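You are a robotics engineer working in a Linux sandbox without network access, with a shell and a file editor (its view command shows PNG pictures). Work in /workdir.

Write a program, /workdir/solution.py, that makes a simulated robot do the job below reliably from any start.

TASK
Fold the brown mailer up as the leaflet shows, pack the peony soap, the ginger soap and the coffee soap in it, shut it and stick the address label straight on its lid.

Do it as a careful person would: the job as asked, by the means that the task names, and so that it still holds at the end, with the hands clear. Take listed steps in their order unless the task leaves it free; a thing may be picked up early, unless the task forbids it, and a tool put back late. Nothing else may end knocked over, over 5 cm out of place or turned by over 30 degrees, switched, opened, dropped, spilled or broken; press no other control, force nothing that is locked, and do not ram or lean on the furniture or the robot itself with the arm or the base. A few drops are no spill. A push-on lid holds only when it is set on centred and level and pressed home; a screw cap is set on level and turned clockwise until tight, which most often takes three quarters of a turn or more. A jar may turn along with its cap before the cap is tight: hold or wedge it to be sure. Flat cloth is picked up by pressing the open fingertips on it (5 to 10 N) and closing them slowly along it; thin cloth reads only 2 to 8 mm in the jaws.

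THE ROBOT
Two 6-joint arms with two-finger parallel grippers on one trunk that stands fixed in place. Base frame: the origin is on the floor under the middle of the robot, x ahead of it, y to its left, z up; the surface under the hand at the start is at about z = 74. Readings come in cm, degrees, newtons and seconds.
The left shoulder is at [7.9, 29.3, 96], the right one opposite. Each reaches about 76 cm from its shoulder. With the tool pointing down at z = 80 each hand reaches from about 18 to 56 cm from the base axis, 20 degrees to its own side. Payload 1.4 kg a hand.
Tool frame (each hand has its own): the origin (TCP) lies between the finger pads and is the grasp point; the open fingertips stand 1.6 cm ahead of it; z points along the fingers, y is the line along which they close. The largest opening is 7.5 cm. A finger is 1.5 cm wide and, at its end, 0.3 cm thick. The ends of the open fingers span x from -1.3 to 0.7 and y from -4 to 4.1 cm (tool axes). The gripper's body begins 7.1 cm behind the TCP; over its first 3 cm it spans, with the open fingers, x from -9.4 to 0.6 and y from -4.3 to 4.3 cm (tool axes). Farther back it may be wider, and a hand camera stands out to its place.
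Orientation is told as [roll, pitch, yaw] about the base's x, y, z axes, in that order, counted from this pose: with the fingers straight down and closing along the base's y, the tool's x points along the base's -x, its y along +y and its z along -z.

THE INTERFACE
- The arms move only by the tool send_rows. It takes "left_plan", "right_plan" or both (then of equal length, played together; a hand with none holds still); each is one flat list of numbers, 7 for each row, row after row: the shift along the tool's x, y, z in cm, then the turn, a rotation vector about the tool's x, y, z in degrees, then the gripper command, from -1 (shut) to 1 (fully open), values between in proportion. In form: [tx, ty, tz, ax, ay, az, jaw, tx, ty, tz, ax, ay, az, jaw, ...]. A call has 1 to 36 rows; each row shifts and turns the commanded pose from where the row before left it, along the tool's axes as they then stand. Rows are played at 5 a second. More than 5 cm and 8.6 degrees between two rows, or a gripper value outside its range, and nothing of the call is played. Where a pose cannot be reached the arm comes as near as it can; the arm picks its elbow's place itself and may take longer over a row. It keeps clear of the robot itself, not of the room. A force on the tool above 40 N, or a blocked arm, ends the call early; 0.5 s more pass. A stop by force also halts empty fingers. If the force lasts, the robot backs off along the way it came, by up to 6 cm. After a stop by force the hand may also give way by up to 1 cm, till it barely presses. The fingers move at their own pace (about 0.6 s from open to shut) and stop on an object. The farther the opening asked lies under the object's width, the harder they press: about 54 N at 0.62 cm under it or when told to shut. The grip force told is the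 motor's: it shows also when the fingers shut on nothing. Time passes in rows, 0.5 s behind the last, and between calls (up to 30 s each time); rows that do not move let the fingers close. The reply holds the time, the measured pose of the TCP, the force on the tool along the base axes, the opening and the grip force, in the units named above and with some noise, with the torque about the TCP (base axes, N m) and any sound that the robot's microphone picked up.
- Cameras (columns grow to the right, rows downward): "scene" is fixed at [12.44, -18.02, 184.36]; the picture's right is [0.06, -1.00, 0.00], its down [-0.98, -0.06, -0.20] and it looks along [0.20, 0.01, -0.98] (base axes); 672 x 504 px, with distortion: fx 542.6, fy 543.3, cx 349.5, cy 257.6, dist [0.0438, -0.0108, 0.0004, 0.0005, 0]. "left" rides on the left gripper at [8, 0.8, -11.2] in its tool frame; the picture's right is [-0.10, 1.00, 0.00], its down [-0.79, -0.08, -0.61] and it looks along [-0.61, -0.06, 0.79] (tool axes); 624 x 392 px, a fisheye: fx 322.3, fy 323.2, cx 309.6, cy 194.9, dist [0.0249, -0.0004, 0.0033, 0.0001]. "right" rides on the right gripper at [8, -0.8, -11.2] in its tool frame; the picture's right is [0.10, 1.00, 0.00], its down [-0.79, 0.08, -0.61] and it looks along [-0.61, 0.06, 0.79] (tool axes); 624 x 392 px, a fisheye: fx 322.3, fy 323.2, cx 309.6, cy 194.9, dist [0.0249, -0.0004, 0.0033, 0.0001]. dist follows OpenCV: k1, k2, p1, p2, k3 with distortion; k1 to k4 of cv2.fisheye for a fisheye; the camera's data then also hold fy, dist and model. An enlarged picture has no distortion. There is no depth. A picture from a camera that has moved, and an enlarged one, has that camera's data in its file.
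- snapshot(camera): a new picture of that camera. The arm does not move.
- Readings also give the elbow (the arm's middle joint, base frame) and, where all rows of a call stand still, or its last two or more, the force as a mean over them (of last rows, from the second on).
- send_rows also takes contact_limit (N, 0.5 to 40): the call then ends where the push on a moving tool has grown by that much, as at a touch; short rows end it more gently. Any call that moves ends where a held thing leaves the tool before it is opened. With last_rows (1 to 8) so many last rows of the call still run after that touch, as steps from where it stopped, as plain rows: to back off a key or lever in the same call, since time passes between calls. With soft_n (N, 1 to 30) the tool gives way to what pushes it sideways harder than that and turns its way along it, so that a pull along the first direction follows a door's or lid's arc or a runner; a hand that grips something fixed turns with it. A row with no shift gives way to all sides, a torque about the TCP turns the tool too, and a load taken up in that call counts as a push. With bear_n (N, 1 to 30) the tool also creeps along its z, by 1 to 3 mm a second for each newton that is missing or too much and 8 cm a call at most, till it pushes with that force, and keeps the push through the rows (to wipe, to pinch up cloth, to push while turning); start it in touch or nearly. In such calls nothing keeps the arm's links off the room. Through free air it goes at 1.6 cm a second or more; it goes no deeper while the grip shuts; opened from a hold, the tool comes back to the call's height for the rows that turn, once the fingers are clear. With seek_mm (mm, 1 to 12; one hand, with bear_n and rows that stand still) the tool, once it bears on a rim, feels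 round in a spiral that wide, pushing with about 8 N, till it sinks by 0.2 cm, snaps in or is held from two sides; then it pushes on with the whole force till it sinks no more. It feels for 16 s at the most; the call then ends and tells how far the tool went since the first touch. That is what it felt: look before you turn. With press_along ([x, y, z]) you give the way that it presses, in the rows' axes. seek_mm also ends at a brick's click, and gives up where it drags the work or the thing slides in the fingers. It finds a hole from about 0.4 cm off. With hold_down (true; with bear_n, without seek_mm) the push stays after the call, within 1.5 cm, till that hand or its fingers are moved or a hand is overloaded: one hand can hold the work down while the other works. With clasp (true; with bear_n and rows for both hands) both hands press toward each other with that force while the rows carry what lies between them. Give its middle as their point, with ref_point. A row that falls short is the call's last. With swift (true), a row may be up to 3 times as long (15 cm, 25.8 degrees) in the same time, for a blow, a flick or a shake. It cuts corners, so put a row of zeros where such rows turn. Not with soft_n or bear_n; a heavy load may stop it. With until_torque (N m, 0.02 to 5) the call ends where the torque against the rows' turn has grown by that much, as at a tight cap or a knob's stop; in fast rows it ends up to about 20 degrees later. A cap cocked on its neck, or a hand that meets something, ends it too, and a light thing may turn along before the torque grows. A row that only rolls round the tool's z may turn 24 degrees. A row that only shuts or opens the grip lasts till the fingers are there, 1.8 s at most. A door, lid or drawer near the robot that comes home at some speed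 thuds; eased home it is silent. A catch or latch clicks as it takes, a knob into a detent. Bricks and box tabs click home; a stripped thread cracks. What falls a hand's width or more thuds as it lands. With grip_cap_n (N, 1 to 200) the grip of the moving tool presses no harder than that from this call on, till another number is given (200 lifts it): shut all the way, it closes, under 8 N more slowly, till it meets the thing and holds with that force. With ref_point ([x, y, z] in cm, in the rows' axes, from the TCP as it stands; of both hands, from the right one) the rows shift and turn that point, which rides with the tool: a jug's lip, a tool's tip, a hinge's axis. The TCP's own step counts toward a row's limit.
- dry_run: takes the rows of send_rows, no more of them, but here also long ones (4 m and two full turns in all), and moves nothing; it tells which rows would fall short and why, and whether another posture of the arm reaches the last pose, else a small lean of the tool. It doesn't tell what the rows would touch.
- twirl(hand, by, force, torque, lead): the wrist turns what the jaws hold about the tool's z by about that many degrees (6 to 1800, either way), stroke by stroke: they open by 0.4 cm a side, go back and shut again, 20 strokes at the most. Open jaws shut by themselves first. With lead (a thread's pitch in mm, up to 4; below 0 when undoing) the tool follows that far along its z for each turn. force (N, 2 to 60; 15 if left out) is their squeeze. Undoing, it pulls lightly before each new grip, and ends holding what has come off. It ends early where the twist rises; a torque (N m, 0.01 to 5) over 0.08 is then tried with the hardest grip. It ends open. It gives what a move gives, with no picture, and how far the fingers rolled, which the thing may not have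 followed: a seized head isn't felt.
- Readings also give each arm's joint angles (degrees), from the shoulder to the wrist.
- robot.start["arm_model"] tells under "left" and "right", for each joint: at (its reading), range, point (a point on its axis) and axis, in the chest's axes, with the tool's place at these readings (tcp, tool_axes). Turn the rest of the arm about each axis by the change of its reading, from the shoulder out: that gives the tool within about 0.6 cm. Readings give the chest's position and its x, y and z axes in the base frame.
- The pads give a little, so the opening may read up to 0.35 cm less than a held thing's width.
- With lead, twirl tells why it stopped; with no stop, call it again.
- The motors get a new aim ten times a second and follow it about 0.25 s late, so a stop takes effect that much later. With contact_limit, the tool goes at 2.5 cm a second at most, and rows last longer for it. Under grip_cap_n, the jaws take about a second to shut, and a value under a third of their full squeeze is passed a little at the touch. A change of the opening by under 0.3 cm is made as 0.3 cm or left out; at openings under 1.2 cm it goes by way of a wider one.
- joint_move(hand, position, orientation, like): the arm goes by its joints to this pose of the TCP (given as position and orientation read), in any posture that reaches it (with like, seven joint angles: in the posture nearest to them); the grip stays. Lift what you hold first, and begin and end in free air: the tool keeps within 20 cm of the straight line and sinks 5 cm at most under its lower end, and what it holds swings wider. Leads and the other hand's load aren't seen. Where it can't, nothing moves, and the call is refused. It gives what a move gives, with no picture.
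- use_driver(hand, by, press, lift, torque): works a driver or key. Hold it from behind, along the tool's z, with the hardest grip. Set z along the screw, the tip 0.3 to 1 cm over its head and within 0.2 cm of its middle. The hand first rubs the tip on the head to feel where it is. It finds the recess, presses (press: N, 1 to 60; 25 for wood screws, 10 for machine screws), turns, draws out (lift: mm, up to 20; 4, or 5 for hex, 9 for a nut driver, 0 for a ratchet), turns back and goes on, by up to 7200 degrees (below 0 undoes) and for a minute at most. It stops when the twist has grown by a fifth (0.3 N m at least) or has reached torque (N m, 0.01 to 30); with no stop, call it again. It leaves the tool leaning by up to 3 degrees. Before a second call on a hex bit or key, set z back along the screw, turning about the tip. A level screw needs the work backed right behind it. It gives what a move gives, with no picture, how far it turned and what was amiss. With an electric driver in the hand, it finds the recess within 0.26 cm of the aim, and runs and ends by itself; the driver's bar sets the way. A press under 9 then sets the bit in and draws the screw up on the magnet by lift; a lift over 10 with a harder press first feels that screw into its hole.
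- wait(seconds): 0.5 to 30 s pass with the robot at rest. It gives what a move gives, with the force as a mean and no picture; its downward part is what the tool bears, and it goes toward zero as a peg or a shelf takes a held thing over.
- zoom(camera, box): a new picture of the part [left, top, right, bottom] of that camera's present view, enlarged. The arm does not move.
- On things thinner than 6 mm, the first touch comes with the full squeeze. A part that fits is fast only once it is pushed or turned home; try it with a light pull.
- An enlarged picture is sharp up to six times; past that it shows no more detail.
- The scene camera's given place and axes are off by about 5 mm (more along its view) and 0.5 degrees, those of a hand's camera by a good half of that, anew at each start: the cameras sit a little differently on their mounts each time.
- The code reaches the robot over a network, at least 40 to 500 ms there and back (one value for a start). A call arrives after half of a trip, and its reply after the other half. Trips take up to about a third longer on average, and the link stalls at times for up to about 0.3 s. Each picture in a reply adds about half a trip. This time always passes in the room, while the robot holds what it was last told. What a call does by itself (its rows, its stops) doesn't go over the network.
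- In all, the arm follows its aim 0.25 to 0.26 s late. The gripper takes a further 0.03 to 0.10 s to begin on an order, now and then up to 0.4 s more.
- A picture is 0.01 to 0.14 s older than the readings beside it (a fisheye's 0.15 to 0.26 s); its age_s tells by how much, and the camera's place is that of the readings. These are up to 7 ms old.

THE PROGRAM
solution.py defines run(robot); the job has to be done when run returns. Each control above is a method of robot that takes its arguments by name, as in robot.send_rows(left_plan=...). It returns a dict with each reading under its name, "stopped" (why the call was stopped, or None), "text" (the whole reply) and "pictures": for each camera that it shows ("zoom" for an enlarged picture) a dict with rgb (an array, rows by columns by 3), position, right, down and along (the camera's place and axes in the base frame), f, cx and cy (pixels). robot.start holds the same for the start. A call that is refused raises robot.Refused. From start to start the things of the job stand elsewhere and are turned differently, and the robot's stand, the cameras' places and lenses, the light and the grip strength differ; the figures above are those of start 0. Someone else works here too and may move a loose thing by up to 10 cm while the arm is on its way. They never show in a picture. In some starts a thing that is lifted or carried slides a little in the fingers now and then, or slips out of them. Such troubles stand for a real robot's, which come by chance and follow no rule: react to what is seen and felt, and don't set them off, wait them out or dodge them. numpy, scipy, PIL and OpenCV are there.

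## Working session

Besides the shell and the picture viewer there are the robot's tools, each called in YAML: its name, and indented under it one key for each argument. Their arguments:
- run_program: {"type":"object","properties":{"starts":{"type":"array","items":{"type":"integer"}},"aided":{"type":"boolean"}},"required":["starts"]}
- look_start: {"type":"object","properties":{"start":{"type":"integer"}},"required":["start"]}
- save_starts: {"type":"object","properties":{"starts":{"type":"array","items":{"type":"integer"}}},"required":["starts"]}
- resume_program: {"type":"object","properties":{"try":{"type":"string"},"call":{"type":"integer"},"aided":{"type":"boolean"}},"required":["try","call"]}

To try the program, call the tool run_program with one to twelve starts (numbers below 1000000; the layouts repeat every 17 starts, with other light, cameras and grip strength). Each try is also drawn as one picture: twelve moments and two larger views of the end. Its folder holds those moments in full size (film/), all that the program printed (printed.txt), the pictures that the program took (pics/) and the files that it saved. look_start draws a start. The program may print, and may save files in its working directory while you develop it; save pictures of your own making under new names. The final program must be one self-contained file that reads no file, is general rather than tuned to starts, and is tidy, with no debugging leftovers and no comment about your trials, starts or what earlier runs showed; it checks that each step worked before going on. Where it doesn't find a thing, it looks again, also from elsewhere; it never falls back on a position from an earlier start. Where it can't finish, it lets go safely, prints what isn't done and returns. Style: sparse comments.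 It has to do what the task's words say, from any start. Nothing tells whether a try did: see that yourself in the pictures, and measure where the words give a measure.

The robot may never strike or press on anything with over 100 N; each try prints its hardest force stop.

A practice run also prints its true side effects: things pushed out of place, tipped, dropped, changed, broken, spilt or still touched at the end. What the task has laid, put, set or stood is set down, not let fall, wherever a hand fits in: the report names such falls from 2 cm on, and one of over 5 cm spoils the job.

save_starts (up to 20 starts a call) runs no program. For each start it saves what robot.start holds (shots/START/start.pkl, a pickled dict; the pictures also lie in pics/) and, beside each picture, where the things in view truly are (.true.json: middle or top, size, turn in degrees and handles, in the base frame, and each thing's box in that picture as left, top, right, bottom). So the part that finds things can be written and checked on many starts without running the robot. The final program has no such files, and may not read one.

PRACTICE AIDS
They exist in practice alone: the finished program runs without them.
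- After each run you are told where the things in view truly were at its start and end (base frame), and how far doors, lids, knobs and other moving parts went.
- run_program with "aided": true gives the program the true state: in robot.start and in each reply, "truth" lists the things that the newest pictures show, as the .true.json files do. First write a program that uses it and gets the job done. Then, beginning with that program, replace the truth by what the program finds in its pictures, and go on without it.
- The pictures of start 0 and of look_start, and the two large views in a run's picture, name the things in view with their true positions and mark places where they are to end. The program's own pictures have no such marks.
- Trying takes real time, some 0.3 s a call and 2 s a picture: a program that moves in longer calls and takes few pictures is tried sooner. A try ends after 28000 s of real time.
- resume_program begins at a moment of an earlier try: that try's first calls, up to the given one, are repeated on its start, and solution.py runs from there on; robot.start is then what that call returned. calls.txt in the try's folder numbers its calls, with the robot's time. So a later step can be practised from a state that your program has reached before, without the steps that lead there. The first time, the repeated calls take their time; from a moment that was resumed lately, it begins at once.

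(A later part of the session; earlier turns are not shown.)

```bash
cd /workdir && cat src/d_mailer.py src/h_job.py src/j_fold.py exp/h.py exp/e13.py dev.py build.sh
```

```text
# The blank in its own frame (cm): origin under the middle of the base, x toward the lid, y to the left.
CARD = 0.28
HALF_X, HALF_Y, WALL = 5.9, 10.8, 6.75
LID_X, TUCK_X, TUCK_END = 12.65, 24.15, 30.3
TOP_Y, INNER_Y, INNER_END = 17.65, 18.35, 24.82
EAR_Y, EAR_END, WING_Y, WING_END = 10.5, 15.95, 9.73, 15.57


def blank_panels():
    """name: (parent, point on the crease, crease axis, outline)."""
    def both(half):
        return half + [(x, -y) for x, y in half[::-1]]

    notch = [(-12.63 + 1.07 * sin(a), 1.07 * cos(a)) for a in (0, 25, 50, 77)]
    panels = {
        "base": (None, None, None, both([(-HALF_X, HALF_Y), (HALF_X, HALF_Y)])),
        "front": ("base", (-HALF_X, 0), EY, both([(-HALF_X, EAR_Y), (-12.63, EAR_Y)] + notch)),
        "back": ("base", (HALF_X, 0), -EY, both([(HALF_X, EAR_Y), (LID_X, EAR_Y)])),
        "lid": ("back", (LID_X, 0), -EY, both([(LID_X, WING_Y), (TUCK_X, WING_Y)])),
        "tuck": ("lid", (TUCK_X, 0), -EY,
                 both([(TUCK_X, 9.22), (28.1, 9.22), (28.95, 9.05), (29.65, 8.58), (30.13, 7.87), (TUCK_END, 7.0)])),
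    }
    ear = [(6.17, EAR_Y), (6.17, 15.55), (6.57, EAR_END), (10.85, EAR_END), (12.22, 13.5), (12.42, EAR_Y)]
    wing = [(12.95, WING_Y), (13.1, 10.75), (13.55, 11.8), (14.2, 12.7), (15.1, 13.65), (16.3, 14.6),
            (17.8, WING_END), (21.4, WING_END), (23.45, WING_Y)]
    for hand, s in SIDE.items():
        def side(points):
            return [(x, s * y) for x, y in points]

        def strip(y0, x0, y1, x1):
            return side([(-x0, y0), (x0, y0), (x1, y1), (-x1, y1)])

        panels[hand + " outer"] = ("base", (0, s * HALF_Y), s * EX, strip(HALF_Y, 6.02, TOP_Y, 6.02))
        panels[hand + " top"] = (hand + " outer", (0, s * TOP_Y), s * EX, strip(TOP_Y, 5.62, INNER_Y, 5.6))
        panels[hand + " inner"] = (hand + " top", (0, s * INNER_Y), s * EX, strip(INNER_Y, 5.6, INNER_END, 5.33))
        panels[hand + " front ear"] = ("front", (0, s * EAR_Y), s * EX, side([(-x, y) for x, y in ear]))
        panels[hand + " back ear"] = ("back", (0, s * EAR_Y), s * EX, side(ear))
        panels[hand + " wing"] = ("lid", (0, s * WING_Y), s * EX, side(wing))
    return panels


PANELS = blank_panels()
NAMES = list(PANELS)
CREASES = NAMES[1:]


def fold(angles):
    """For each panel, the map from flat coordinates to the folded mailer's."""
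    frames = {"base": np.eye(4)}
    for name in CREASES:
        parent, point, axis, _ = PANELS[name]
        frames[name] = frames[parent] @ turn_about(vec(*point, CARD / 2), axis, angles.get(name, 0.0))
    return frames


def moved_by(name):
    return [] if name == "base" else [name] + moved_by(PANELS[name][0])


def sides_of(outline):
    """Start, end and outward normal of each side of a polygon."""
    a = np.array(outline, float)
    b = np.roll(a, -1, axis=0)
    t = unit(b - a) * np.sign(np.sum(a[:, 0] * b[:, 1] - a[:, 1] * b[:, 0]))
    return a, b, np.column_stack([t[:, 1], -t[:, 0]])


def panel_bounds():
    """Each panel's convex outline as rows of (normal, distance)."""
    bounds = np.tile(vec(0, 0, 1), (len(NAMES), 12, 1))
    for k, name in enumerate(NAMES):
        a, _, n = sides_of(cv2.convexHull(np.float32(PANELS[name][3]))[:, 0])
        bounds[k, :len(a)] = np.column_stack([n, dot(a, n)])
    return bounds


BOUNDS = panel_bounds()


def depth_in(points):
    """How far flat points (..., panel, 2) lie inside their panels."""
    return np.min(BOUNDS[..., 2] - dot(points[..., None, :], BOUNDS[..., :2]), axis=-1)


def edge_samples(step=0.7):
    """Points along all panel outlines: panel, place, outward normal, and the panel across a crease or -1."""
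    rows = []
    for k, name in enumerate(NAMES):
        for a, b, n in zip(*sides_of(PANELS[name][3])):
            count = max(1, int(norm(b - a) / step))
            for s in (np.arange(count) + 0.5) / count:
                p = a + s * (b - a)
                across = np.flatnonzero(depth_in(np.tile(p + 0.05 * n, (len(NAMES), 1))) > 0)
                rows.append((k, *p, 0, *n, 0, across[0] if len(across) else -1))
    rows = np.array(rows)
    return rows[:, 0].astype(int), rows[:, 1:4], rows[:, 4:7], rows[:, 7].astype(int)


EDGE_PANEL, EDGE_POINT, EDGE_NORMAL, EDGE_ACROSS = edge_samples()
CARRIES = np.array([[c in moved_by(name) for c in CREASES] for name in NAMES], float)


def hits(frames, eye, points):
    """For each ray from eye through a point and each panel: where it meets it, in units of the point's range."""
    back = np.array([inv(F) for F in frames])
    origin = back[:, :3, :3] @ eye + back[:, :3, 3]
    ray = np.einsum("kij,nj->nki", back[:, :3, :3], points - eye)
    t = (CARD / 2 - origin[:, 2]) / np.where(np.abs(ray[..., 2]) < 1e-9, 1e-9, ray[..., 2])
    inside = depth_in(origin[:, :2] + t[..., None] * ray[..., :2]) > 0
    return np.where(inside & (t > 0), t, np.inf)


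def box_corners(x, y, z):
    return np.array([(a, b, c) for a in x for b in y for c in z], float)


def hand_parts(hand, opening):
    """The hand as convex pieces in its tool frame."""
    finger = [(1.6, -0.4, 0.25), (0.0, -1.4, 0.45), (-1.7, -3.0, 0.7), (-5.5, -6.8, 2.3), (-7.1, -7.6, 2.3)]
    parts = []
    for s in (1, -1):
        rings = [box_corners((x, 0.65), (s * opening / 2, s * (opening / 2 + thick)), (z,)) for z, x, thick in finger]
        parts += [np.vstack(rings[:3]), np.vstack(rings[2:])]
    y = 0.8 * SIDE[hand]
    return parts + [box_corners((-9.4, 0.6), (-4.3, 4.3), (-7.1, -10.1)),
                    box_corners((-7.6, -1.2), (-3.2, 3.2), (-10.1, -20.0)),
                    np.vstack([box_corners((-1.5,), (-1.2, 1.2), (-11, -14)), box_corners((9,), (y - 1, y + 1), (-13, -15))]),
                    box_corners((6.3, 11.5), (y - 2.2, y + 2.2), (-10.2, -15.5))]


def facing(along, closing):
    """Tool axes for fingers that point along one direction and close along another."""
    z = unit(along)
    y = unit(closing - z * dot(z, np.asarray(closing, float)))
    return np.column_stack([np.cross(y, z), y, z])


def tilted(yaw=0.0, lean=0.0, toward=0.0):
    """Tool axes: fingers down, turned by yaw, then leant so that they point toward a compass direction."""
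    return rot(rot(EZ, toward) @ -EY, lean) @ rot(EZ, yaw) @ TOOL_DOWN


def touch(place, R, opening=None, finger=0, force=(0, 0, 0), torque=(0, 0, 0)):
    """The step that puts a fingertip (1 or -1 along the tool's y, 0 for the middle) at a place."""
    tip = vec(0.3, finger * (opening / 2 + 0.12) if finger else 0, 1.6)
    return Step(pose(np.asarray(place, float) - R @ tip, R), opening, force, tip, torque)


class Job:
    def __init__(self, robot):
        self.robot = robot
        self.arms = Arms(robot)
        self.track = Tracker(self.arms)
        self.scene = Camera(robot.start["pictures"]["scene"])

    @property
    def place(self):
        return self.track.place

    @property
    def angles(self):
        return self.track.angles

    def picture(self, source):
        if source in HANDS:
            return View(source, self.robot.snapshot(camera=source)["pictures"][source], self.arms)
        uv = self.scene.project(apply(self.place, box_corners((-14, 28), (-26, 26), (0, 16))))
        low, high = np.clip([uv.min(axis=0), uv.max(axis=0)], 0, self.scene.size).astype(int).tolist()
        return View(source, self.robot.zoom(camera="scene", box=low + high)["pictures"]["zoom"], self.arms)

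    def look(self, *sources):
        views = [self.picture(source) for source in sources]
        self.found = self.track.fit(views)
        return views

    def move(self, paths, **options):
        """Moves hands by steps in the mailer's frame. They are written for the left hand and mirrored for the right."""
        paths = {h: [step.mirrored(SIDE[h]) for step in as_steps(p)] for h, p in paths.items()}
        return self.arms.move(paths, self.place, **options)

    def at(self, hand):
        return Step(inv(self.place) @ self.arms[hand].at).mirrored(SIDE[hand]).T

    def angles_for(self, hand):
        """The creases' angles as they are in the mirror image that the hand's steps are written in."""
        swap = {"left": hand, "right": OTHER[hand]}
        return {name: self.angles[re.sub("left|right", lambda m: swap[m.group()], name)] for name in CREASES}

    def travel(self, goals, height=9.0):
        """Moves hands over the mailer, with the fingertips at least this high on the way."""
        paths = {}
        for hand, goal in goals.items():
            here = Step(self.at(hand), self.arms[hand].step.opening)
            up = [lifted(s, EZ * max(0, height + 1.6 - s.T[2, 3])) for s in (here, goal)]
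            paths[hand] = up + [goal]
        self.move(paths, rest=2)

    def margin(self, hand, path):
        return min(self.arms[hand].margin(self.place @ step.mirrored(SIDE[hand]).T) for step in as_steps(path))

    def choose(self, hand, options, path):
        """The first option whose path the arm follows with ease, or else the one it follows best."""
        return max(options, key=lambda option: min(7.0, self.margin(hand, path(option))))


STIFFNESS = {"front": 0.55, "back": 0.55, "lid": 0.5, "tuck": 0.48, "ear": 0.165, "wing": 0.27, "inner": 0.29}


def set_by(angle):
    """The angle to which a crease springs back after being bent so far."""
    return max(0.0, 0.6 * (angle - 15))


def resistance(kind, angle, rest):
    return STIFFNESS[kind] * max(0.0, angle - max(rest, set_by(angle)))


def sweep(start, end, step=10):
    return np.linspace(start, end, int(np.ceil(abs(end - start) / step)) + 1)


def lifted(step, by, opening=None):
    return Step(shifted(step.T, by), step.opening if opening is None else opening)


def pushing(frame, edge, outward, R, finger, depth, force=0.0, opening=0.0, away=0.0):
    """The step in which a finger lies against the outer face of a panel, depth inside a point of its edge."""
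    edge = apply(frame, (*edge, CARD / 2))
    along, push = frame[:3, :3] @ vec(*outward, 0), frame[:3, 2]
    slant = np.clip(atan2(R[:, 2] @ push, -R[:, 2] @ along), -90, 0)
    down, side = push * sin(slant) - along * cos(slant), push * cos(slant) + along * sin(slant)
    return touch(edge + depth * down - (0.3 - slant / 150 + away) * side, R, opening, finger, force * push)


def land(job, steps, surface=None):
    """Brings hands down on the card until they press as their steps say."""
    job.move({h: lifted(s, 1.2 * EZ) for h, s in steps.items()}, rest=2)
    job.arms.settle(*steps)
    job.move({h: [Step(s.T, s.opening), s] for h, s in steps.items()}, speed=4, rest=1)


def press_base(x=0.0, opening=6.0):
    return touch((x, 6, CARD), tilted(-90, 25, -90), opening, force=(0, 0, -18))


def pry(job, hand, heel, hinge, length, postures, angle):
    """Clamps a flat flap between a fingertip on the card and one beyond its edge, and rolls it up."""
    outward = unit(vec(*hinge, 0) - (*heel, 0))
    lead = norm(np.subtract(hinge, heel))
    axis, inner = np.cross(outward, EZ), -np.sign(postures[0][:, 1] @ outward)
    heel = vec(*heel, CARD)

    def roll(R):
        steps = []
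        for a in sweep(0, angle):
            x, z = lead + length * cos(a), length * sin(a) - 0.2
            steps.append(touch(heel, rot(axis, atan2(z, x)) @ R, np.hypot(x, z) - 0.12, inner, (0, 0, -10)))
            steps[-1].opening -= 1.0
        return steps

    R = job.choose(hand, postures, roll)
    down = touch(heel, rot(axis, -2.1) @ R, OPEN, inner)
    job.travel({hand: lifted(down, 3 * EZ)})
    job.look(hand)
    land(job, {hand: Step(down.T, OPEN, (0, 0, -10))})
    job.arms.grip({hand: lead + length - 1.2}, grip_cap_n=10)
    S(job, 'clamp', [hand], inner)
    job.move({hand: roll(R)})
    S(job, 'rolled', [hand], inner)
    free = touch(heel + 0.3 * EZ, roll(R)[-1].T[:3, :3], OPEN, inner)
    job.move({hand: [free, touch(heel + 2 * EZ, rot(axis, 25) @ R, OPEN, inner), lifted(down, 8 * EZ)]}, grip_cap_n=200)


def pry_side(job, hand):
    pry(job, hand, (0, 17.7), (0, INNER_Y), INNER_END - INNER_Y, [tilted(0, a, 0) for a in (10, 18, 26)], 52)


def pry_back_ear(job, hand):
    pry(job, hand, (8.4, 9.1), (8.4, EAR_Y), EAR_END - EAR_Y, [tilted(0, a, 0) for a in (15, 22, 28, 34)], 55)


def pry_front(job, hand):
    pry(job, hand, (-5.5, 6), (-HALF_X, 6), WALL, [tilted(-90, a, -90) for a in (12, 20, 28)], 45)


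def push_over(job, hand, name, kind, edge, outward, R, angle, depth):
    """Folds a raised flap over with the shut fingers, while the other hand holds the blank."""
    angles = job.angles_for(hand)
    rest = angles[name]
    lever = np.subtract(edge, PANELS[name][1]) @ outward - depth
    finger = -np.sign(R[:, 1] @ vec(*outward, 0))

    def step(a, force=0.0, away=0.0):
        return pushing(fold({**angles, name: a})[name], edge, outward, R, finger, depth, force, away=away)

    start = step(rest, away=1.0)
    job.travel({hand: lifted(start, 5 * EZ)})
    job.move({hand: start}, speed=10, rest=1)
    job.move({hand: [step(a, resistance(kind, a, rest) / lever) for a in sweep(rest, angle)]}, speed=8, rest=1)
    S(job, 'over', [hand], finger)
    back = [step(a, resistance(kind, a, set_by(angle)) / lever) for a in sweep(angle, set_by(angle), 15)]
    clear = step(set_by(angle) - 8, away=1.0)
    job.move({hand: back + [clear, lifted(clear, 5 * EZ)]}, speed=12)


def fold_back_ear(job, hand):
    push_over(job, hand, "left back ear", "ear", (8.7, EAR_END), (0, 1), tilted(0, 30, -50), 165, 1.6)


def fold_front(job, hand):
    push_over(job, hand, "front", "front", (-HALF_X - WALL, 5), (-1, 0), rot(EY, -20) @ tilted(-90, 25, -90), 148, 1.8)

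class Counted:
    def __init__(s,r,n=0): s.r=r;s.n=n;s.start=r.start;s.Refused=r.Refused;s.truth=r.start.get('truth');s.known={}
    def __getattr__(s,k):
        def f(**kw):
            s.n+=1;rep=getattr(s.r,k)(**kw)
            if 'truth' in rep: s.truth=rep['truth']
            return rep
        return f
def tru(J): return {'truth':J.robot.truth}
def ckpt(J,name):
    r=J.robot;J.robot=J.arms.robot=None;J.arms.reply={k:v for k,v in J.arms.reply.items() if k!='pictures'};J.ncalls=r.n
    dump(J.__dict__,f'ck_{name}.pkl');J.robot=J.arms.robot=r;print(f'== {name} call {r.n}',flush=True)
def begin(robot):
    if not _os.path.exists('/workdir/resume.txt'): return Job(Counted(robot)),False
    J=Job.__new__(Job);J.__dict__.update(load('/workdir/runs/'+open('/workdir/resume.txt').read().strip()))
    J.robot=J.arms.robot=Counted(robot,J.ncalls)
    for a in J.arms.arm.values():
        if a.trim.ndim==1: a.trim=np.zeros((2,6));a.step=Step(a.__dict__.pop('goal'),a.jaw)
    return J,True
def S(J,tag,hands=HANDS,finger=0):
    out=[tag]
    for h in hands:
        A=J.arms[h];s=SIDE[h];T=J.at(h);G=Step(inv(J.place)@A.goal).mirrored(s).T
        tip=vec(.3,finger*(A.width/2+.12),1.6);tg=vec(.3,finger*(A.step.opening/2+.12),1.6)
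        out.append(f"{h[0]}{apply(T,tip).round(1)} e{(apply(T,tg)-apply(G,tg)).round(1)}{twist_between(G,T)[3:].round()} x{(J.place[:3,:3].T@A.exerted(tip*(1,s,1))*(1,s,1)).round()} w{A.width:.1f}")
    t=truth_of(tru(J)).get('brown mailer')
    if t:
        D=inv(J.place)@on_table(*t['centre'][:2],t['yaw']+90)
        out.append(f"M{D[:2,3].round(1)} {heading(D):.0f}"+(f" tilt{t['tilt']} z{t['centre'][2]}" if t['tilt'] or t['centre'][2]>74.25 else ''))
    print(re.sub(r'\s+',' ',' '.join(out)),fmt_angles({k:v for k,v in true_angles(tru(J)).items() if abs(v-SHOWN.get(k,0))>1.5}),notes_of(J.arms.reply),flush=True)
    SHOWN.update({k:v for k,v in true_angles(tru(J)).items() if abs(v-SHOWN.get(k,0))>1.5})
SHOWN={}
_look=Job.look
def logged_look(J,*sources,tag=''):
    raw={};pic=View.__init__
    def grab(s,source,picture,arms): raw[source]=picture;pic(s,source,picture,arms)
    View.__init__=grab;views=[J.picture(s) for s in sources];View.__init__=pic
    r=J.arms.robot;J.arms.robot=None;J.arms.reply={k:v for k,v in J.arms.reply.items() if k!='pictures'}
    dump(dict(track=J.track,raw=raw,truth=r.truth,tag=tag),f'look_{r.n:03d}.pkl');J.arms.robot=r
    J.found=J.track.fit(views);ta=true_angles(tru(J))
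    print(f'  look{r.n} {tag}',np.sum(list(J.found.values()),0),J.place[:2,3],'%.1f'%heading(J.place),' '.join(f'{short(k)}{J.angles[k]:.0f}/{v:.0f}' for k,v in ta.items() if abs(v-J.angles[k])>2.5),flush=True)
    return views
Job.look=logged_look
def cheat(J,sigma=1.5):
    J.track.expect(true_angles(tru(J)),sigma)
def calibrate(J):
    J.track.place=true_box(J.robot.start)
    J.arms.move({h:shifted(J.arms[h].goal,EZ*2) for h in HANDS})
    V=[]
    for yaw,lean,x,y,z in ((-80,15,0,17,12),(-20,10,-1,14,11),(-110,30,2,13,10)):
        J.move({h:touch((x,y,z),tilted(yaw,lean,-60)) for h in HANDS},rest=3,spin=40)
        V+=J.look(*HANDS)
    for h in HANDS: J.track.fit_mount(h,[v for v in V if v.source==h])
    J.look(*HANDS)

_corr=Arm.correct
VERB=[0]
def corr(s):
    if VERB[0]: print('   settle',s.name[0],'%.2f'%s.miss(),s.kin.solve(s.reading_for(s.goal,0.))[0]-(s.q-s.PLAY*s.push()),s.way)
    _corr(s)
Arm.correct=corr
LOG=[]
_note=Arms.note
def note(s,reply):
    _note(s,reply)
    LOG.append({h:dict(aim=s[h].aim,read=s[h].read,goal=s[h].goal,way=s[h].way,f=reply[h+'_wrist_force'],t=reply[h+'_torque'],q=reply[h+'_joint angles'],w=s[h].width) for h in HANDS})
    pickle.dump(LOG,open('log.pkl','wb'))
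Arms.note=note
def after(J,tag,nominal,*src):
    J.track.expect(nominal,4)
    if 'DRY' not in globals():
        J.arms.wait(.5);S(J,tag,[]);cheat(J);J.track.may_have_moved(.4,1.5);J.look(*src)
PARK=touch((0,17,13),tilted(-30,15,-60),7.5)
def run(robot):
    J,resumed=begin(robot)
    J.travel({'right':PARK})
    for h in HANDS:
        pry_side(J,h);after(J,'side',{h+' inner':22},h)
        pry_back_ear(J,h);after(J,'ear',{h+' back ear':26},h)
        J.travel({h:PARK})
    ckpt(J,'pried')
    for h in HANDS:
        o=OTHER[h];J.travel({o:lifted(press_base(),3*EZ)});land(J,{o:press_base()})
        fold_back_ear(J,h);after(J,'earf',{h+' back ear':90},h,o)
        J.travel({h:PARK,o:PARK})
    ckpt(J,'ears')
    pry_front(J,'left');after(J,'front',{'front':18},'left')
    J.travel({'left':touch((-12,7,9),tilted(-90,25,-90),0),'right':lifted(press_base(4.5),3*EZ)});land(J,{'right':press_base(4.5)})
    fold_front(J,'left');after(J,'frontf',{'front':80},*HANDS)
    ckpt(J,'front')
# development helpers (not part of the final program)
import pickle, time as _time, json as _json, os as _os
np.set_printoptions(precision=2, suppress=True, linewidth=200)
LONG={'left front ear':'left front ear','right front ear':'right front ear','left back ear':'left back ear','right back ear':'right back ear','left outer wall':'left outer','right outer wall':'right outer','left wall top':'left top','right wall top':'right top','left inner wall':'left inner','right inner wall':'right inner','front wall':'front','back wall':'back','lid':'lid','tuck flap':'tuck','left lid wing':'left wing','right lid wing':'right wing'}
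def short(n): return ''.join(w[0] for w in n.split()) if ' ' in n else n[0].upper()
def truth_of(reply): return {t['name']:t for t in reply.get('truth',[]) or []}
def true_angles(reply): return {LONG[n[13:]]:t['now'] for n,t in truth_of(reply).items() if n[13:] in LONG and 'now' in t}
def true_box(reply):
    t=truth_of(reply).get('brown mailer')
    if not t: return None
    B=on_table(*t['centre'][:2],t['yaw']+90)
    ax=[np.cross(t2['axis'],EZ) if n[13:]=='front wall' else None for n,t2 in truth_of(reply).items() if n[13:]=='front wall']
    return B
def fmt_angles(a): return ' '.join(f'{short(k)}{v:.0f}' for k,v in sorted(a.items()) if abs(v)>=.5)
def notes_of(r): return ' '.join('|'+l[:170] for l in r.get('text','').split('\n') if l.strip() and not l.startswith(('time','left_','right_','chest','left joints','right joints','stops so far')))
def overlay(view,path=None,arms=None):
    im=np.ascontiguousarray(view.camera.rgb.copy())
    if view.hidden is not None:
        cs,_=cv2.findContours(view.hidden,cv2.RETR_LIST,cv2.CHAIN_APPROX_NONE);cv2.drawContours(im,cs,-1,(255,0,255),1)
    im=cv2.resize(im,None,fx=2,fy=2,interpolation=cv2.INTER_CUBIC)
    for uv,n,d,w in zip(*getattr(view,'last',[])):
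        c=(0,255,0) if w>.2 and abs(d)<1.5 else (255,0,0)
        cv2.circle(im,tuple(np.int32((uv*2+.5)*8)),12,c,-1,cv2.LINE_AA,3)
    if path: cv2.imwrite(path,im[...,::-1])
    return im
class _P(pickle.Pickler):
    def persistent_id(s,o): return o.__name__ if isinstance(o,type) and globals().get(o.__name__) is o and o.__name__!='Rotation' else None
class _U(pickle.Unpickler):
    def persistent_load(s,n): return globals()[n]
def dump(o,p):
    with open(p,'wb') as f: _P(f).dump(o)
def load(p): return _U(open(p,'rb')).load()
#!/bin/bash
# build.sh exp/file.py [resume checkpoint] : sources + dev helpers + experiment -> solution.py
cd /workdir; cat src/[a-y]_*.py dev.py exp/h.py $1 > solution.py; python3 -m py_compile solution.py
if [ -n "$2" ]; then echo $2 > resume.txt; else rm -f resume.txt; fi
```

```bash
cd /workdir && cat src/e_track.py dry.py off.py
```

```text
class View:
    """A picture prepared for finding card edges; source is the camera that took it."""

    def __init__(self, source, picture, arms):
        self.source = source
        self.camera = Camera(picture)
        self.given = self.camera.T
        self.q = arms[source].kin.solve(self.given @ inv(arms[source].eye))[0] if source in HANDS else None
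        smooth = cv2.GaussianBlur(self.camera.rgb.astype(np.float32), (0, 0), 0.8)
        self.warm = (smooth[..., 0] - smooth[..., 2]) / (smooth.sum(axis=2) + 60)
        self.light = np.log(smooth.sum(axis=2) + 40)
        self.hidden = None

    def mask_robot(self, arms, beyond):
        """Marks where the robot is in the picture, as far as it is nearer than beyond."""
        cam = self.camera
        mask = np.zeros(cam.rgb.shape[:2], np.uint8)
        for hand in HANDS:
            arm = arms[hand]
            T = arm.at if hand != self.source else cam.T @ inv(nudged(arm.eye, arm.error[Arm.MOUNT]))
            parts = [apply(T, part) for part in hand_parts(hand, arm.width)]
            if hand == self.source:
                parts = parts[:5]
            else:
                joints = arm.kin.joints(arm.q)[0]
                cube = box_corners(*[(-3.3, 3.3)] * 3)
                parts += [np.vstack([a + cube, b + cube]) for a, b in zip(joints[1:4], joints[2:5])]
            for part in parts:
                local = apply(inv(cam.T), np.vstack([part, (part[:, None] + part).reshape(-1, 3) / 2]))
                if local[:, 2].min() > -2 and norm(local).min() < beyond:
                    cv2.fillConvexPoly(mask, cv2.convexHull(np.int32(cam.pixels(local))), 1)
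        self.hidden = cv2.dilate(mask, np.ones((7, 7), np.uint8))

    def along(self, image, uv, normal, offsets):
        grid = np.float32(uv[:, None] + normal[:, None] * offsets[:, None])
        return cv2.remap(image, grid[..., 0], grid[..., 1], cv2.INTER_LINEAR, borderMode=cv2.BORDER_REPLICATE)


def find_fingertip(rgb, guess):
    """The pixel of a dark fingertip against a bright ground, or None."""
    u, v = np.int32(guess)
    patch = np.float32(rgb[v - 18:v + 26, u - 20:u + 20].max(axis=2))
    patch = cv2.resize(patch, None, fx=4, fy=4, interpolation=cv2.INTER_CUBIC)
    dark, bright = np.percentile(patch[-24:], 15), np.median(patch[:64])
    if bright < 1.8 * dark + 20:
        return None
    labels = cv2.connectedComponents(np.uint8(patch < (dark + bright) / 2))[1]
    ys, xs = np.nonzero(labels == np.bincount(labels[-16:].ravel(), minlength=2)[1:].argmax() + 1)
    end = ys < ys.min() + 16
    if ys.min() == 0 or np.ptp(xs[end]) > 40:
        return None
    return vec(u - 20, v - 18) + (vec(xs[end].mean(), ys.min()) + 0.5) / 4 - 0.5


def visible_edges(camera, place, angles):
    """The mailer's edges that a camera sees: pixel, normal, slopes of the pixel's offset, and their kind."""
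    folded = fold(angles)
    frames = np.array([place @ folded[name] for name in NAMES])
    eye = camera.T[:3, 3]
    R = frames[EDGE_PANEL, :3, :3]
    middle = dot(R, (EDGE_POINT + CARD / 2 * EZ)[:, None]) + frames[EDGE_PANEL, :3, 3]
    outward, up = dot(R, EDGE_NORMAL[:, None]), R[:, :, 2]
    facing = dot(unit(eye - middle), up)
    P = middle + up * np.sign(facing)[:, None] * CARD / 2
    uv = camera.project(P)
    keep = camera.inside(uv, 5) & (np.abs(facing) > 0.12) & ((P - eye) @ camera.T[:3, 2] > 2)
    index = np.flatnonzero(keep)
    t = hits(frames, eye, P[index] - 0.15 * outward[index])
    t[np.arange(len(index)), EDGE_PANEL[index]] = np.inf
    index = index[t.min(axis=1) > 1]
    P, uv, outward, up = P[index], uv[index], outward[index], up[index]
    tangent = unit(camera.project(P + 0.05 * np.cross(up, outward)) - uv)
    normal = tangent[:, ::-1] * (1, -1)
    normal *= np.sign(dot(normal, camera.project(P + 0.05 * outward) - uv))[:, None]
    push = np.column_stack([dot(camera.project(P + 0.02 * e) - uv, normal) / 0.02 for e in np.eye(3)])
    aside = unit(push)
    against_card = np.isfinite(hits(frames, eye, P + 0.5 * aside).min(axis=1))

    def turning(point, axes):
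        return np.radians(np.cross(P - point, push) @ axes.T)

    creases = np.zeros((len(P), len(CREASES)))
    for k, name in enumerate(CREASES):
        F = frames[k + 1]
        creases[:, k] = turning(apply(F, (*PANELS[name][1], CARD / 2)), F[:3, :3] @ PANELS[name][2])
    creases *= CARRIES[EDGE_PANEL[index]]
    slopes = np.hstack([push, turning(place[:3, 3], np.eye(3)), creases, -push, -turning(eye, np.eye(3))])
    across = EDGE_ACROSS[index]
    bend = dot(frames[across, :3, 2], up)
    useful = (across < 0) | (bend < 0.85)
    return uv[useful], normal[useful], slopes[useful], against_card[useful], index[useful]


def edge_strength(view, uv, normal, against_card, reach):
    """How much each offset along the normal looks like the expected edge."""
    offsets = np.arange(-reach - 1.5, reach + 1.6, 0.5)
    warm, light = (view.along(image, uv, normal, offsets) for image in (view.warm, view.light))
    cooler, darker = warm[:, :-6] - warm[:, 6:], light[:, :-6] - light[:, 6:]
    strength = np.where(against_card[:, None], np.abs(darker) / 0.25, cooler / 0.16)
    strength *= np.clip(warm[:, :-6] / 0.08, 0, 1)
    return offsets[3:-3], strength * (view.along(view.hidden, uv, normal, offsets[3:-3]) == 0)


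class Tracker:
    """Kalman filter over the mailer's place and creases and the errors of the arms and cameras."""

    PLACE, ANGLES, OWN = slice(0, 6), slice(6, 22), 22
    BLOCK = {"left": slice(22, 52), "right": slice(52, 82), "scene": slice(82, 88)}

    def __init__(self, arms):
        self.arms = arms
        self.place = on_table(0, 0, 0)
        self.angles = dict.fromkeys(CREASES, 0.0)
        self.scene_error = np.zeros(6)
        self.cov = np.diag(np.r_[2, 2, 0.01, 0.01, 0.01, 4, [0.1] * 16, Arm.SPREAD, Arm.SPREAD, [0.5] * 3, [0.4] * 3] ** 2)
        self.seen_from = {h: arms[h].q for h in HANDS}
        for hand in HANDS:
            q = arms[hand].kin.solve(pose((38, 12 * SIDE[hand], 82), TOOL_DOWN))[0]
            slopes = np.zeros((3, len(self.cov)))
            slopes[:, self.BLOCK[hand]][:, :24] = arms[hand].model(q, 0.0, True)[1][:3]
            self.measure(slopes, np.zeros(3), 0.45)

    def measure(self, slopes, surprise, sigma):
        gain = self.cov @ slopes.T @ np.linalg.inv(slopes @ self.cov @ slopes.T + sigma ** 2 * np.eye(len(slopes)))
        self.shift(gain @ surprise)
        self.cov -= gain @ slopes @ self.cov

    def shift(self, d):
        self.place = nudged(self.place, d[self.PLACE])
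        self.angles = {name: self.angles[name] + x for name, x in zip(CREASES, d[self.ANGLES])}
        self.scene_error += d[self.BLOCK["scene"]]
        for hand in HANDS:
            self.arms[hand].error += d[self.BLOCK[hand]]

    def forget(self, k, sigma):
        self.cov[k, :] = self.cov[:, k] = 0
        self.cov[k, k] = sigma ** 2

    def expect(self, angles, sigma):
        for name, angle in angles.items():
            self.angles[name] = float(angle)
            self.forget(6 + CREASES.index(name), sigma)

    def may_have_moved(self, far, turn):
        self.cov[[0, 1, 5], [0, 1, 5]] += vec(far, far, turn) ** 2

    def age(self, hand):
        """The part of an arm's error that its model doesn't cover fades as the arm moves on."""
        arm, first = self.arms[hand], self.BLOCK[hand].start
        k = np.arange(first, first + 30)[Arm.PASSING]
        keep = 0.9 * np.exp(-norm(arm.q - self.seen_from[hand]) / 60)
        arm.error[Arm.PASSING] *= keep
        self.cov[k, :] *= keep
        self.cov[:, k] *= keep
        self.cov[k, k] += (1 - keep ** 2) * Arm.SPREAD[Arm.PASSING] ** 2
        self.seen_from[hand] = arm.q

    def fit_mount(self, hand, views):
        """Places the hand's camera by where the open fingertips appear in its pictures."""
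        arm, cam = self.arms[hand], views[0].camera
        columns = np.arange(len(self.cov))[self.BLOCK[hand]][Arm.MOUNT]
        for tip in (vec(0.6, 3.98, 1.6), vec(0.6, -3.98, 1.6)):
            def pixel(change):
                return cam.pixels(apply(inv(nudged(arm.eye, arm.error[Arm.MOUNT] + change)), tip))

            found = [find_fingertip(view.camera.rgb, pixel(0)) for view in views]
            found = [uv for uv in found if uv is not None and norm(uv - pixel(0)) < 17]
            if found:
                slopes = np.zeros((2, len(self.cov)))
                slopes[:, columns] = np.transpose([(pixel(0.01 * e) - pixel(0)) / 0.01 for e in np.eye(6)])
                self.measure(slopes, np.median(found, axis=0) - pixel(0), 0.8)

    def camera_pose(self, view):
        if view.source == "scene":
            return nudged(view.given, self.scene_error), np.eye(6)
        return self.arms[view.source].camera_pose(view.q)

    def fit(self, views):
        """Brings the estimate in line with the pictures. Returns the share of expected edges that were found."""
        for hand in {view.source for view in views} & set(HANDS):
            self.age(hand)
        G = [np.eye(self.OWN, len(self.cov))]
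        poses = []
        for view in views:
            T, slopes = self.camera_pose(view)
            G.append(np.zeros((6, len(self.cov))))
            G[-1][:, self.BLOCK[view.source]] = slopes
            poses.append(T)
            view.camera.T = T
            view.mask_robot(self.arms, norm(T[:3, 3] - self.place[:3, 3]) + 12)
        G = np.vstack(G)
        prior = G @ self.cov @ G.T + 1e-4 * np.eye(len(G))
        y, info, found = self.align(views, poses, prior)
        gain = self.cov @ G.T @ np.linalg.inv(prior)
        self.shift(gain @ y)
        targets = [nudged(T, d) for T, d in zip(poses, y[self.OWN:].reshape(-1, 6))]
        left = [twist_between(self.camera_pose(view)[0], T) for view, T in zip(views, targets)]
        self.shift(gain @ np.concatenate([np.zeros(self.OWN), *left]))
        self.cov -= gain @ (prior - np.linalg.inv(info)) @ gain.T
        self.cov = (self.cov + self.cov.T) / 2
        for view in views:
            view.camera.T = self.camera_pose(view)[0]
        return found

    def align(self, views, poses, prior):
        y, stiff = np.zeros(len(prior)), np.linalg.inv(prior)
        for trust in (1, 0.8, 0.6, 0.4, 0.25, 0.12, 0.05, 0, 0):
            place = nudged(self.place, y[self.PLACE])
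            angles = {name: self.angles[name] + x for name, x in zip(CREASES, y[self.ANGLES])}
            rows = []
            for k, (view, T) in enumerate(zip(views, poses)):
                own = slice(self.OWN + 6 * k, self.OWN + 6 * k + 6)
                view.camera.T = nudged(T, y[own])
                uv, normal, slopes, against_card, index = visible_edges(view.camera, place, angles)
                if not len(uv):
                    continue
                J = np.zeros((len(uv), len(y)))
                J[:, :self.OWN], J[:, own] = slopes[:, :self.OWN], slopes[:, self.OWN:]
                spread = np.minimum(trust * np.sqrt(dot(J @ prior, J)), 22) + 1.3
                offsets, strength = edge_strength(view, uv, normal, against_card, np.ceil(2.2 * spread.max()))
                peaks = strength * (strength >= ndimage.maximum_filter1d(strength, 3, axis=1))
                score = np.minimum(peaks, 1.2) * np.exp(-0.35 * (offsets / spread[:, None]) ** 2)
                best = np.argmax(score * (np.abs(offsets) < 2.2 * spread[:, None]), axis=1)
                n = np.arange(len(uv))
                a, b, c = (strength[n, np.clip(best + i, 0, len(offsets) - 1)] for i in (-1, 0, 1))
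                d = offsets[best] + 0.25 * np.clip((c - a) / np.maximum(2 * b - a - c, 1e-6), -1, 1)
                weight = np.clip((peaks[n, best] - 0.2) / 0.6, 0, 1) * (np.abs(d) < 2.2 * spread)
                free = view.along(view.hidden, uv, normal, np.zeros(1))[:, 0] == 0
                rows.append((J[free], d[free], weight[free], spread[free], index[free]))
                view.last = uv[free], normal[free], d[free], weight[free]
            if not rows:
                return 0 * y, stiff, {}
            J, d, weight, spread, index = (np.concatenate(part) for part in zip(*rows))
            step = np.zeros(len(y))
            for _ in range(6):
                w = weight / (1 + ((d - J @ step) / (0.6 * spread)) ** 2) / (spread + 0.5) ** 2
                info = stiff + J.T @ (J * w[:, None])
                step = np.linalg.solve(info, J.T @ (w * d) - stiff @ y)
            y += step
        good = (weight > 0.2) & (np.abs(d - J @ step) < 1.5)
        panel = EDGE_PANEL[index]
        return y, info, {name: (int(good[panel == k].sum()), int(np.sum(panel == k))) for k, name in enumerate(NAMES)}
# offline dry run: python3 dry.py exp/x.py checkpoint ; checks reach and clearance of every move
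import sys
exec(open('/workdir/off.py').read());exec(open('/workdir/exp/h.py').read())
from scipy.spatial import ConvexHull
PTS={}
for n,p in PANELS.items():
    o=np.array(p[3]);g=np.mgrid[o[:,0].min():o[:,0].max()+.01:.5,o[:,1].min():o[:,1].max()+.01:.5].reshape(2,-1).T
    g=g[[cv2.pointPolygonTest(np.float32(o),tuple(x),False)>=0 for x in g]]
    e=np.vstack([np.linspace(a,b,int(norm(b-a)/.25)+2) for a,b in zip(o,np.roll(o,-1,0))])
    g=np.vstack([g,e]);PTS[n]=np.c_[g,np.full(len(g),CARD/2)]
PN=['tipA','rootA','tipB','rootB','body','wrist','stick','cam']
def clearance(T,w,hand,angles,skip=()):
    F=fold(angles);out={}
    for pn,part in zip(PN,hand_parts(hand,max(w,0))):
        eq=ConvexHull(part).equations
        out['table',pn]=apply(T,part)[:,2].min()
        for n in NAMES:
            if n in skip: continue
            P=apply(inv(T)@F[n],PTS[n]);out[n,pn]=(P@eq[:,:3].T+eq[:,3]).max(1).min()-CARD/2
    return out
def draw(items,angles,path,k=9):
    ims=[];F=fold(angles)
    for V in (np.array([[0,-1,0],[-1,0,0]]),np.array([[0,-1,0],[0,0,-1]]),np.array([[1,0,0],[0,0,-1]])):
        im=np.full((46*k,56*k,3),255,np.uint8);c=vec(28,26 if V[1,0] else 40);px=lambda P:np.int32((P@V.T+c)*k)
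        for n in NAMES: cv2.polylines(im,[px(apply(F[n],[(x,y,CARD/2) for x,y in PANELS[n][3]]))],1,(30,90,160))
        for (T,w,h),col in zip(items,[(200,0,0),(0,140,0),(0,0,200),(0,0,0)]*3):
            for p in hand_parts(h,w): cv2.polylines(im,[cv2.convexHull(px(apply(T,p)))],1,col)
        ims.append(im)
    cv2.imwrite(path,np.hstack(ims))
def dry_play(s,steps,**o):
    J=JOB[0];line=[]
    for h,st in steps.items():
        a=s[h];rows=a.rows(st);m=min(a.margin(x.T) for x in st);worst={}
        for x in st[::max(1,len(st)//8)]+st[-1:]:
            for k,v in clearance(inv(J.place)@x.T,x.opening,h,J.angles).items():
                if v<(1.0 if not k[1].startswith('tip') else -.1) and not (k[0]=='table' and v>.3): worst[k]=min(v,worst.get(k,9))
        a.aim,a.step,a.want,a.way=rows[-1];a.read=a.reading_for(a.step.T,0.);a.q=a.kin.solve(a.read)[0];a.width=max(a.step.opening,0)
        line.append(f"{h[0]} n{len(st)} m{m:.0f}"+('!!' if m<3 else '')+' '+' '.join(f'{short(k[0])}/{k[1]}:{v:.1f}' for k,v in sorted(worst.items(),key=lambda kv:kv[1])[:5]))
    P=[np.vstack([apply(s[h].goal,p) for p in hand_parts(h,s[h].width)]) for h in HANDS]
    d=norm(P[0][:,None]-P[1]).min()
    print('   ',' | '.join(line),f'hands {d:.0f}' if d<8 else '');return True
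JOB=[None];DRY=True
if __name__=='__main__':
    Arms.play=dry_play;Arms.settle=lambda *a,**k:None;Arms.wait=lambda *a:None;Job.look=lambda *a,**k:[]
    def begin(r):
        J=Job.__new__(Job);J.__dict__.update(load('/workdir/runs/'+sys.argv[2]));JOB[0]=J
        for a in J.arms.arm.values():
            if a.trim.ndim==1: a.trim=np.zeros((2,6));a.step=Step(a.__dict__.pop('goal'),a.jaw)
        class R: truth=[];n=0
        J.robot=R();return J,True
    def ckpt(*a): pass
    def S(J,tag,*a,**k): print(tag)
    exec(open(sys.argv[1]).read());run(None)
import glob,pickle
for _f in sorted(glob.glob('/workdir/src/[a-y]_*.py'))+['/workdir/dev.py']: exec(compile(open(_f).read(),_f,'exec'))
class FakeRobot:
    def __init__(s,i): s.start=pickle.load(open(f'/workdir/shots/{i}/start.pkl','rb'))
```

```bash
cd /workdir && ./build.sh exp/e13.py 026_start10/ck_placed.pkl && ls runs | tail -5 && ls runs/026_start10 | head -40
```

```text
022_start7
023_start7
024_start7
025_start10
026_start10
calls.txt
ck_placed.pkl
film
film.png
log.pkl
look_022.pkl
look_030.pkl
look_038.pkl
look_040.pkl
pics
printed.txt
solution.py
```

resume_program:
  try: "026_start10"
  call: 40
  aided: true

```text
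start 10: the program ran to its end; ended at 214 s after 102 calls; force stops 0; side effects: parcel is still touched; parcel back is still touched; picture: runs/027_start10/film.png
truly, at the start (base frame, cm): brown mailer middle [37.3, -3.3, 74.1], turned -107.0 degrees; peony soap middle [35.1, 31.4, 75.0], turned -165.0 degrees; brown mailer inside top [37.7, -3.4, 74.3], turned -107.0 degrees; ginger soap middle [59.8, 26.1, 75.0], turned -124.0 degrees; coffee soap middle [49.0, 29.2, 75.0], turned -1.0 degrees; address label middle [38.6, -40.0, 81.6], turned -86.0 degrees; brown mailer right outer wall middle [33.2, -16.9, 74.1], turned to -0.0 degrees (shut 90.0, open 0.0); brown mailer front wall middle [28.4, -0.6, 74.1], turned to 0.0 degrees (shut 90.0, open 0.0); brown mailer right front ear middle [24.7, -13.2, 74.1], turned to -0.0 degrees (shut 90.0, open 0.0); brown mailer right wall top middle [32.1, -20.5, 74.1], turned to 0.0 degrees (shut 90.0, open 0.0); brown mailer back wall middle [46.2, -6.0, 74.1], turned to -0.0 degrees (shut 90.0, open 0.0); brown mailer right back ear middle [42.3, -18.5, 74.1], turned to 0.0 degrees (shut 90.0, open 0.0); brown mailer right inner wall middle [31.0, -24.0, 74.1], turned to 0.0 degrees (shut 90.0, open 0.0); brown mailer left front ear middle [32.3, 11.9, 74.1], turned to -0.0 degrees (shut 90.0, open 0.0); brown mailer left outer wall middle [41.4, 10.3, 74.1], turned to -0.0 degrees (shut 90.0, open 0.0); brown mailer right lid wing middle [51.4, -20.3, 74.1], turned to 0.0 degrees (shut 90.0, open 0.0)
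truly, at the end (base frame, cm): brown mailer middle [37.6, -2.5, 74.2], turned -90.0 degrees; peony soap middle [35.1, 31.4, 75.0], turned -165.0 degrees; brown mailer inside top [38.0, -2.5, 74.3], turned -90.0 degrees; ginger soap middle [59.8, 26.1, 75.0], turned -124.0 degrees; address label middle [38.6, -40.0, 81.6], turned -86.0 degrees; brown mailer right back ear middle [46.7, -15.7, 74.2], turned to 0.1 degrees (shut 90.0, open 0.0); brown mailer right outer wall middle [37.6, -16.7, 74.2], turned to 0.3 degrees (shut 90.0, open 0.0); brown mailer back wall middle [47.0, -2.5, 74.1], turned to 0.1 degrees (shut 90.0, open 0.0); brown mailer right wall top middle [37.5, -20.5, 74.2], turned to -0.7 degrees (shut 90.0, open 0.0); brown mailer front wall middle [28.5, -2.4, 75.1], turned to 15.9 degrees (shut 90.0, open 0.0); brown mailer right front ear middle [28.5, -15.6, 75.1], turned to 0.0 degrees (shut 90.0, open 0.0); brown mailer left front ear middle [28.7, 10.7, 75.1], turned to 0.1 degrees (shut 90.0, open 0.0); brown mailer right inner wall middle [37.5, -24.0, 75.1], turned to 17.0 degrees (shut 90.0, open 0.0); brown mailer right lid wing middle [56.0, -14.8, 74.2], turned to 0.0 degrees (shut 90.0, open 0.0); brown mailer lid middle [56.1, -2.6, 74.2], turned to 0.1 degrees (shut 90.0, open 0.0); brown mailer left outer wall middle [37.7, 11.8, 74.2], turned to 0.0 degrees (shut 90.0, open 0.0)
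truly, parts that move: brown mailer right outer wall turns from 90 (shut) to 0 (open) degrees: -0 at the start, -0.1 to 0.3 on the way, 0.3 at the end; brown mailer front wall turns from 90 (shut) to 0 (open) degrees: 0 at the start, 0 to 43.3 on the way, 15.9 at the end; brown mailer right front ear turns from 90 (shut) to 0 (open) degrees: -0 at the start, -0 to -0 on the way, 0 at the end; brown mailer right wall top turns from 90 (shut) to 0 (open) degrees: 0 at the start, -0.8 to 3.6 on the way, -0.7 at the end; brown mailer back wall turns from 90 (shut) to 0 (open) degrees: -0 at the start, -0 to 0.1 on the way, 0.1 at the end; brown mailer right back ear turns from 90 (shut) to 0 (open) degrees: 0 at the start, 0 to 0.5 on the way, 0.1 at the end; brown mailer right inner wall turns from 90 (shut) to 0 (open) degrees: 0 at the start, 0 to 45.1 on the way, 17 at the end; brown mailer left front ear turns from 90 (shut) to 0 (open) degrees: -0 at the start, -0 to 0.1 on the way, 0.1 at the end
  look43  [112 119] [39.18 -1.56] -1.1 
clamp l[-0.1 18.9 0.1] e[-0.1 0.5 -0.1][0. 0. 0.] x[ 0. -1. -8.] w5.9 M[-0.1 0.1] 0  
rolled l[ 0.2 18.2 0.9] e[0.2 0.1 0.2][-1. 0. -1.] x[-1. -1. -7.] w5.7 M[-0.4 -0.4] -2 li44 lt5 
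side M[-0.4 -0.4] -2 li16 lt-1 
  look54  [123 131] [38.94 -1.64] -2.6 
  look56  [115 126] [38.88 -1.66] -2.9 
clamp l[8.4 9.7 0.3] e[-0. 0. 0.][ 0. 0. -0.] x[ -0. -1. -10.] w6.2 M[-0.1 -0.1] 1  
rolled l[8.5 9.9 0.5] e[ 0.1 0.4 -0.1][ 1. 1. -1.] x[-2. -0. -8.] w5.1 M[-0.1 -0.6] -0 lbe46 
ear M[-0.1 -0.7] 1 lbe18 
  look67  [109 118] [38.77 -2.08] -2.6 
  look70  [122 130] [38.68 -2.3 ] -2.7 
clamp r[-0.4 18.3 0.1] e[-0.4 0.1 -0.2][0. 1. 0.] x[-0. -1. -8.] w6.5 M[-0.1 -0.4] 1  
rolled r[-0.3 17.9 0.4] e[-0.3 0. -0. ][-0. 2. -0.] x[ 1. -1. -8.] w6.1 M[-0.5 -0.1] 2 ri45 rt4 
side M[-0.4 -0.1] 2 ri17 rt-1 
  look78  [125 133] [38.2  -2.33] -1.1 
  look80  [109 122] [38.25 -2.31] -1.0 
clamp r[ 7.8 10.1 -0.1] e[-0.6 0.2 -0.3][ 0. 1. -0.] x[-0. -1. -8.] w5.8 M[ 0.1 -0.4] 0  
rolled r[ 7.8 10.1 0.2] e[-0.6 0.6 -0.5][-0. 3. -0.] x[ 0. -2. -6.] w5.0 M[ 0.1 -0.3] 0  
ear M[ 0.1 -0.2] 0  
  look90  [139 142] [38.27 -2.49] -1.3 
== pried call 91
over l[8.3 6.8 0.9] e[-0.4 -0. -0.5][-0. 1. -0.] x[ 0. -1. -4.] w0.0 M[ 0. -0.] 0 lbe172 
earf M[ 0. -0.] 0 lbe90 
  look103  [245 297] [38.05 -2.47] -0.8 
over r[7.8 6.7 0.7] e[-0.9 -0.2 -0.7][ 0. 2. -0.] x[ 1. -1. -3.] w0.0 M[-0. -0.2] -0  
earf M[-0. -0.2] -0  
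  look114  [277 323] [37.85 -2.62] -1.4 
== ears call 115
  look117  [120 133] [37.78 -2.59] -1.3 
clamp l[-6.5 6.1 0.2] e[-0.4 0.1 -0.1][ 1. 0. -1.] x[ 2. -0. -12.] w6.4 M[-0.2 0.1] 0  
rolled l[-6. 5.8 0.4] e[-0.4 -0.2 0. ][ 0. -0. -1.] x[ 1. 0. -7.] w6.4 M[-0.2 0.1] 1 F43 
front M[-0.2 0.1] 1 F16 
  look128  [140 151] [37.6  -2.52] -0.9 
over l[-1.8 6.1 3.9] e[0. 1.1 0.9][ 3. -0. 1.] x[ 8. -5. -18.] w0.0 M[-0. 0.] 1  
frontf M[-0. 0.] 1  
  look142  [180 219] [37.51 -2.37] -0.8 
== front call 142
```

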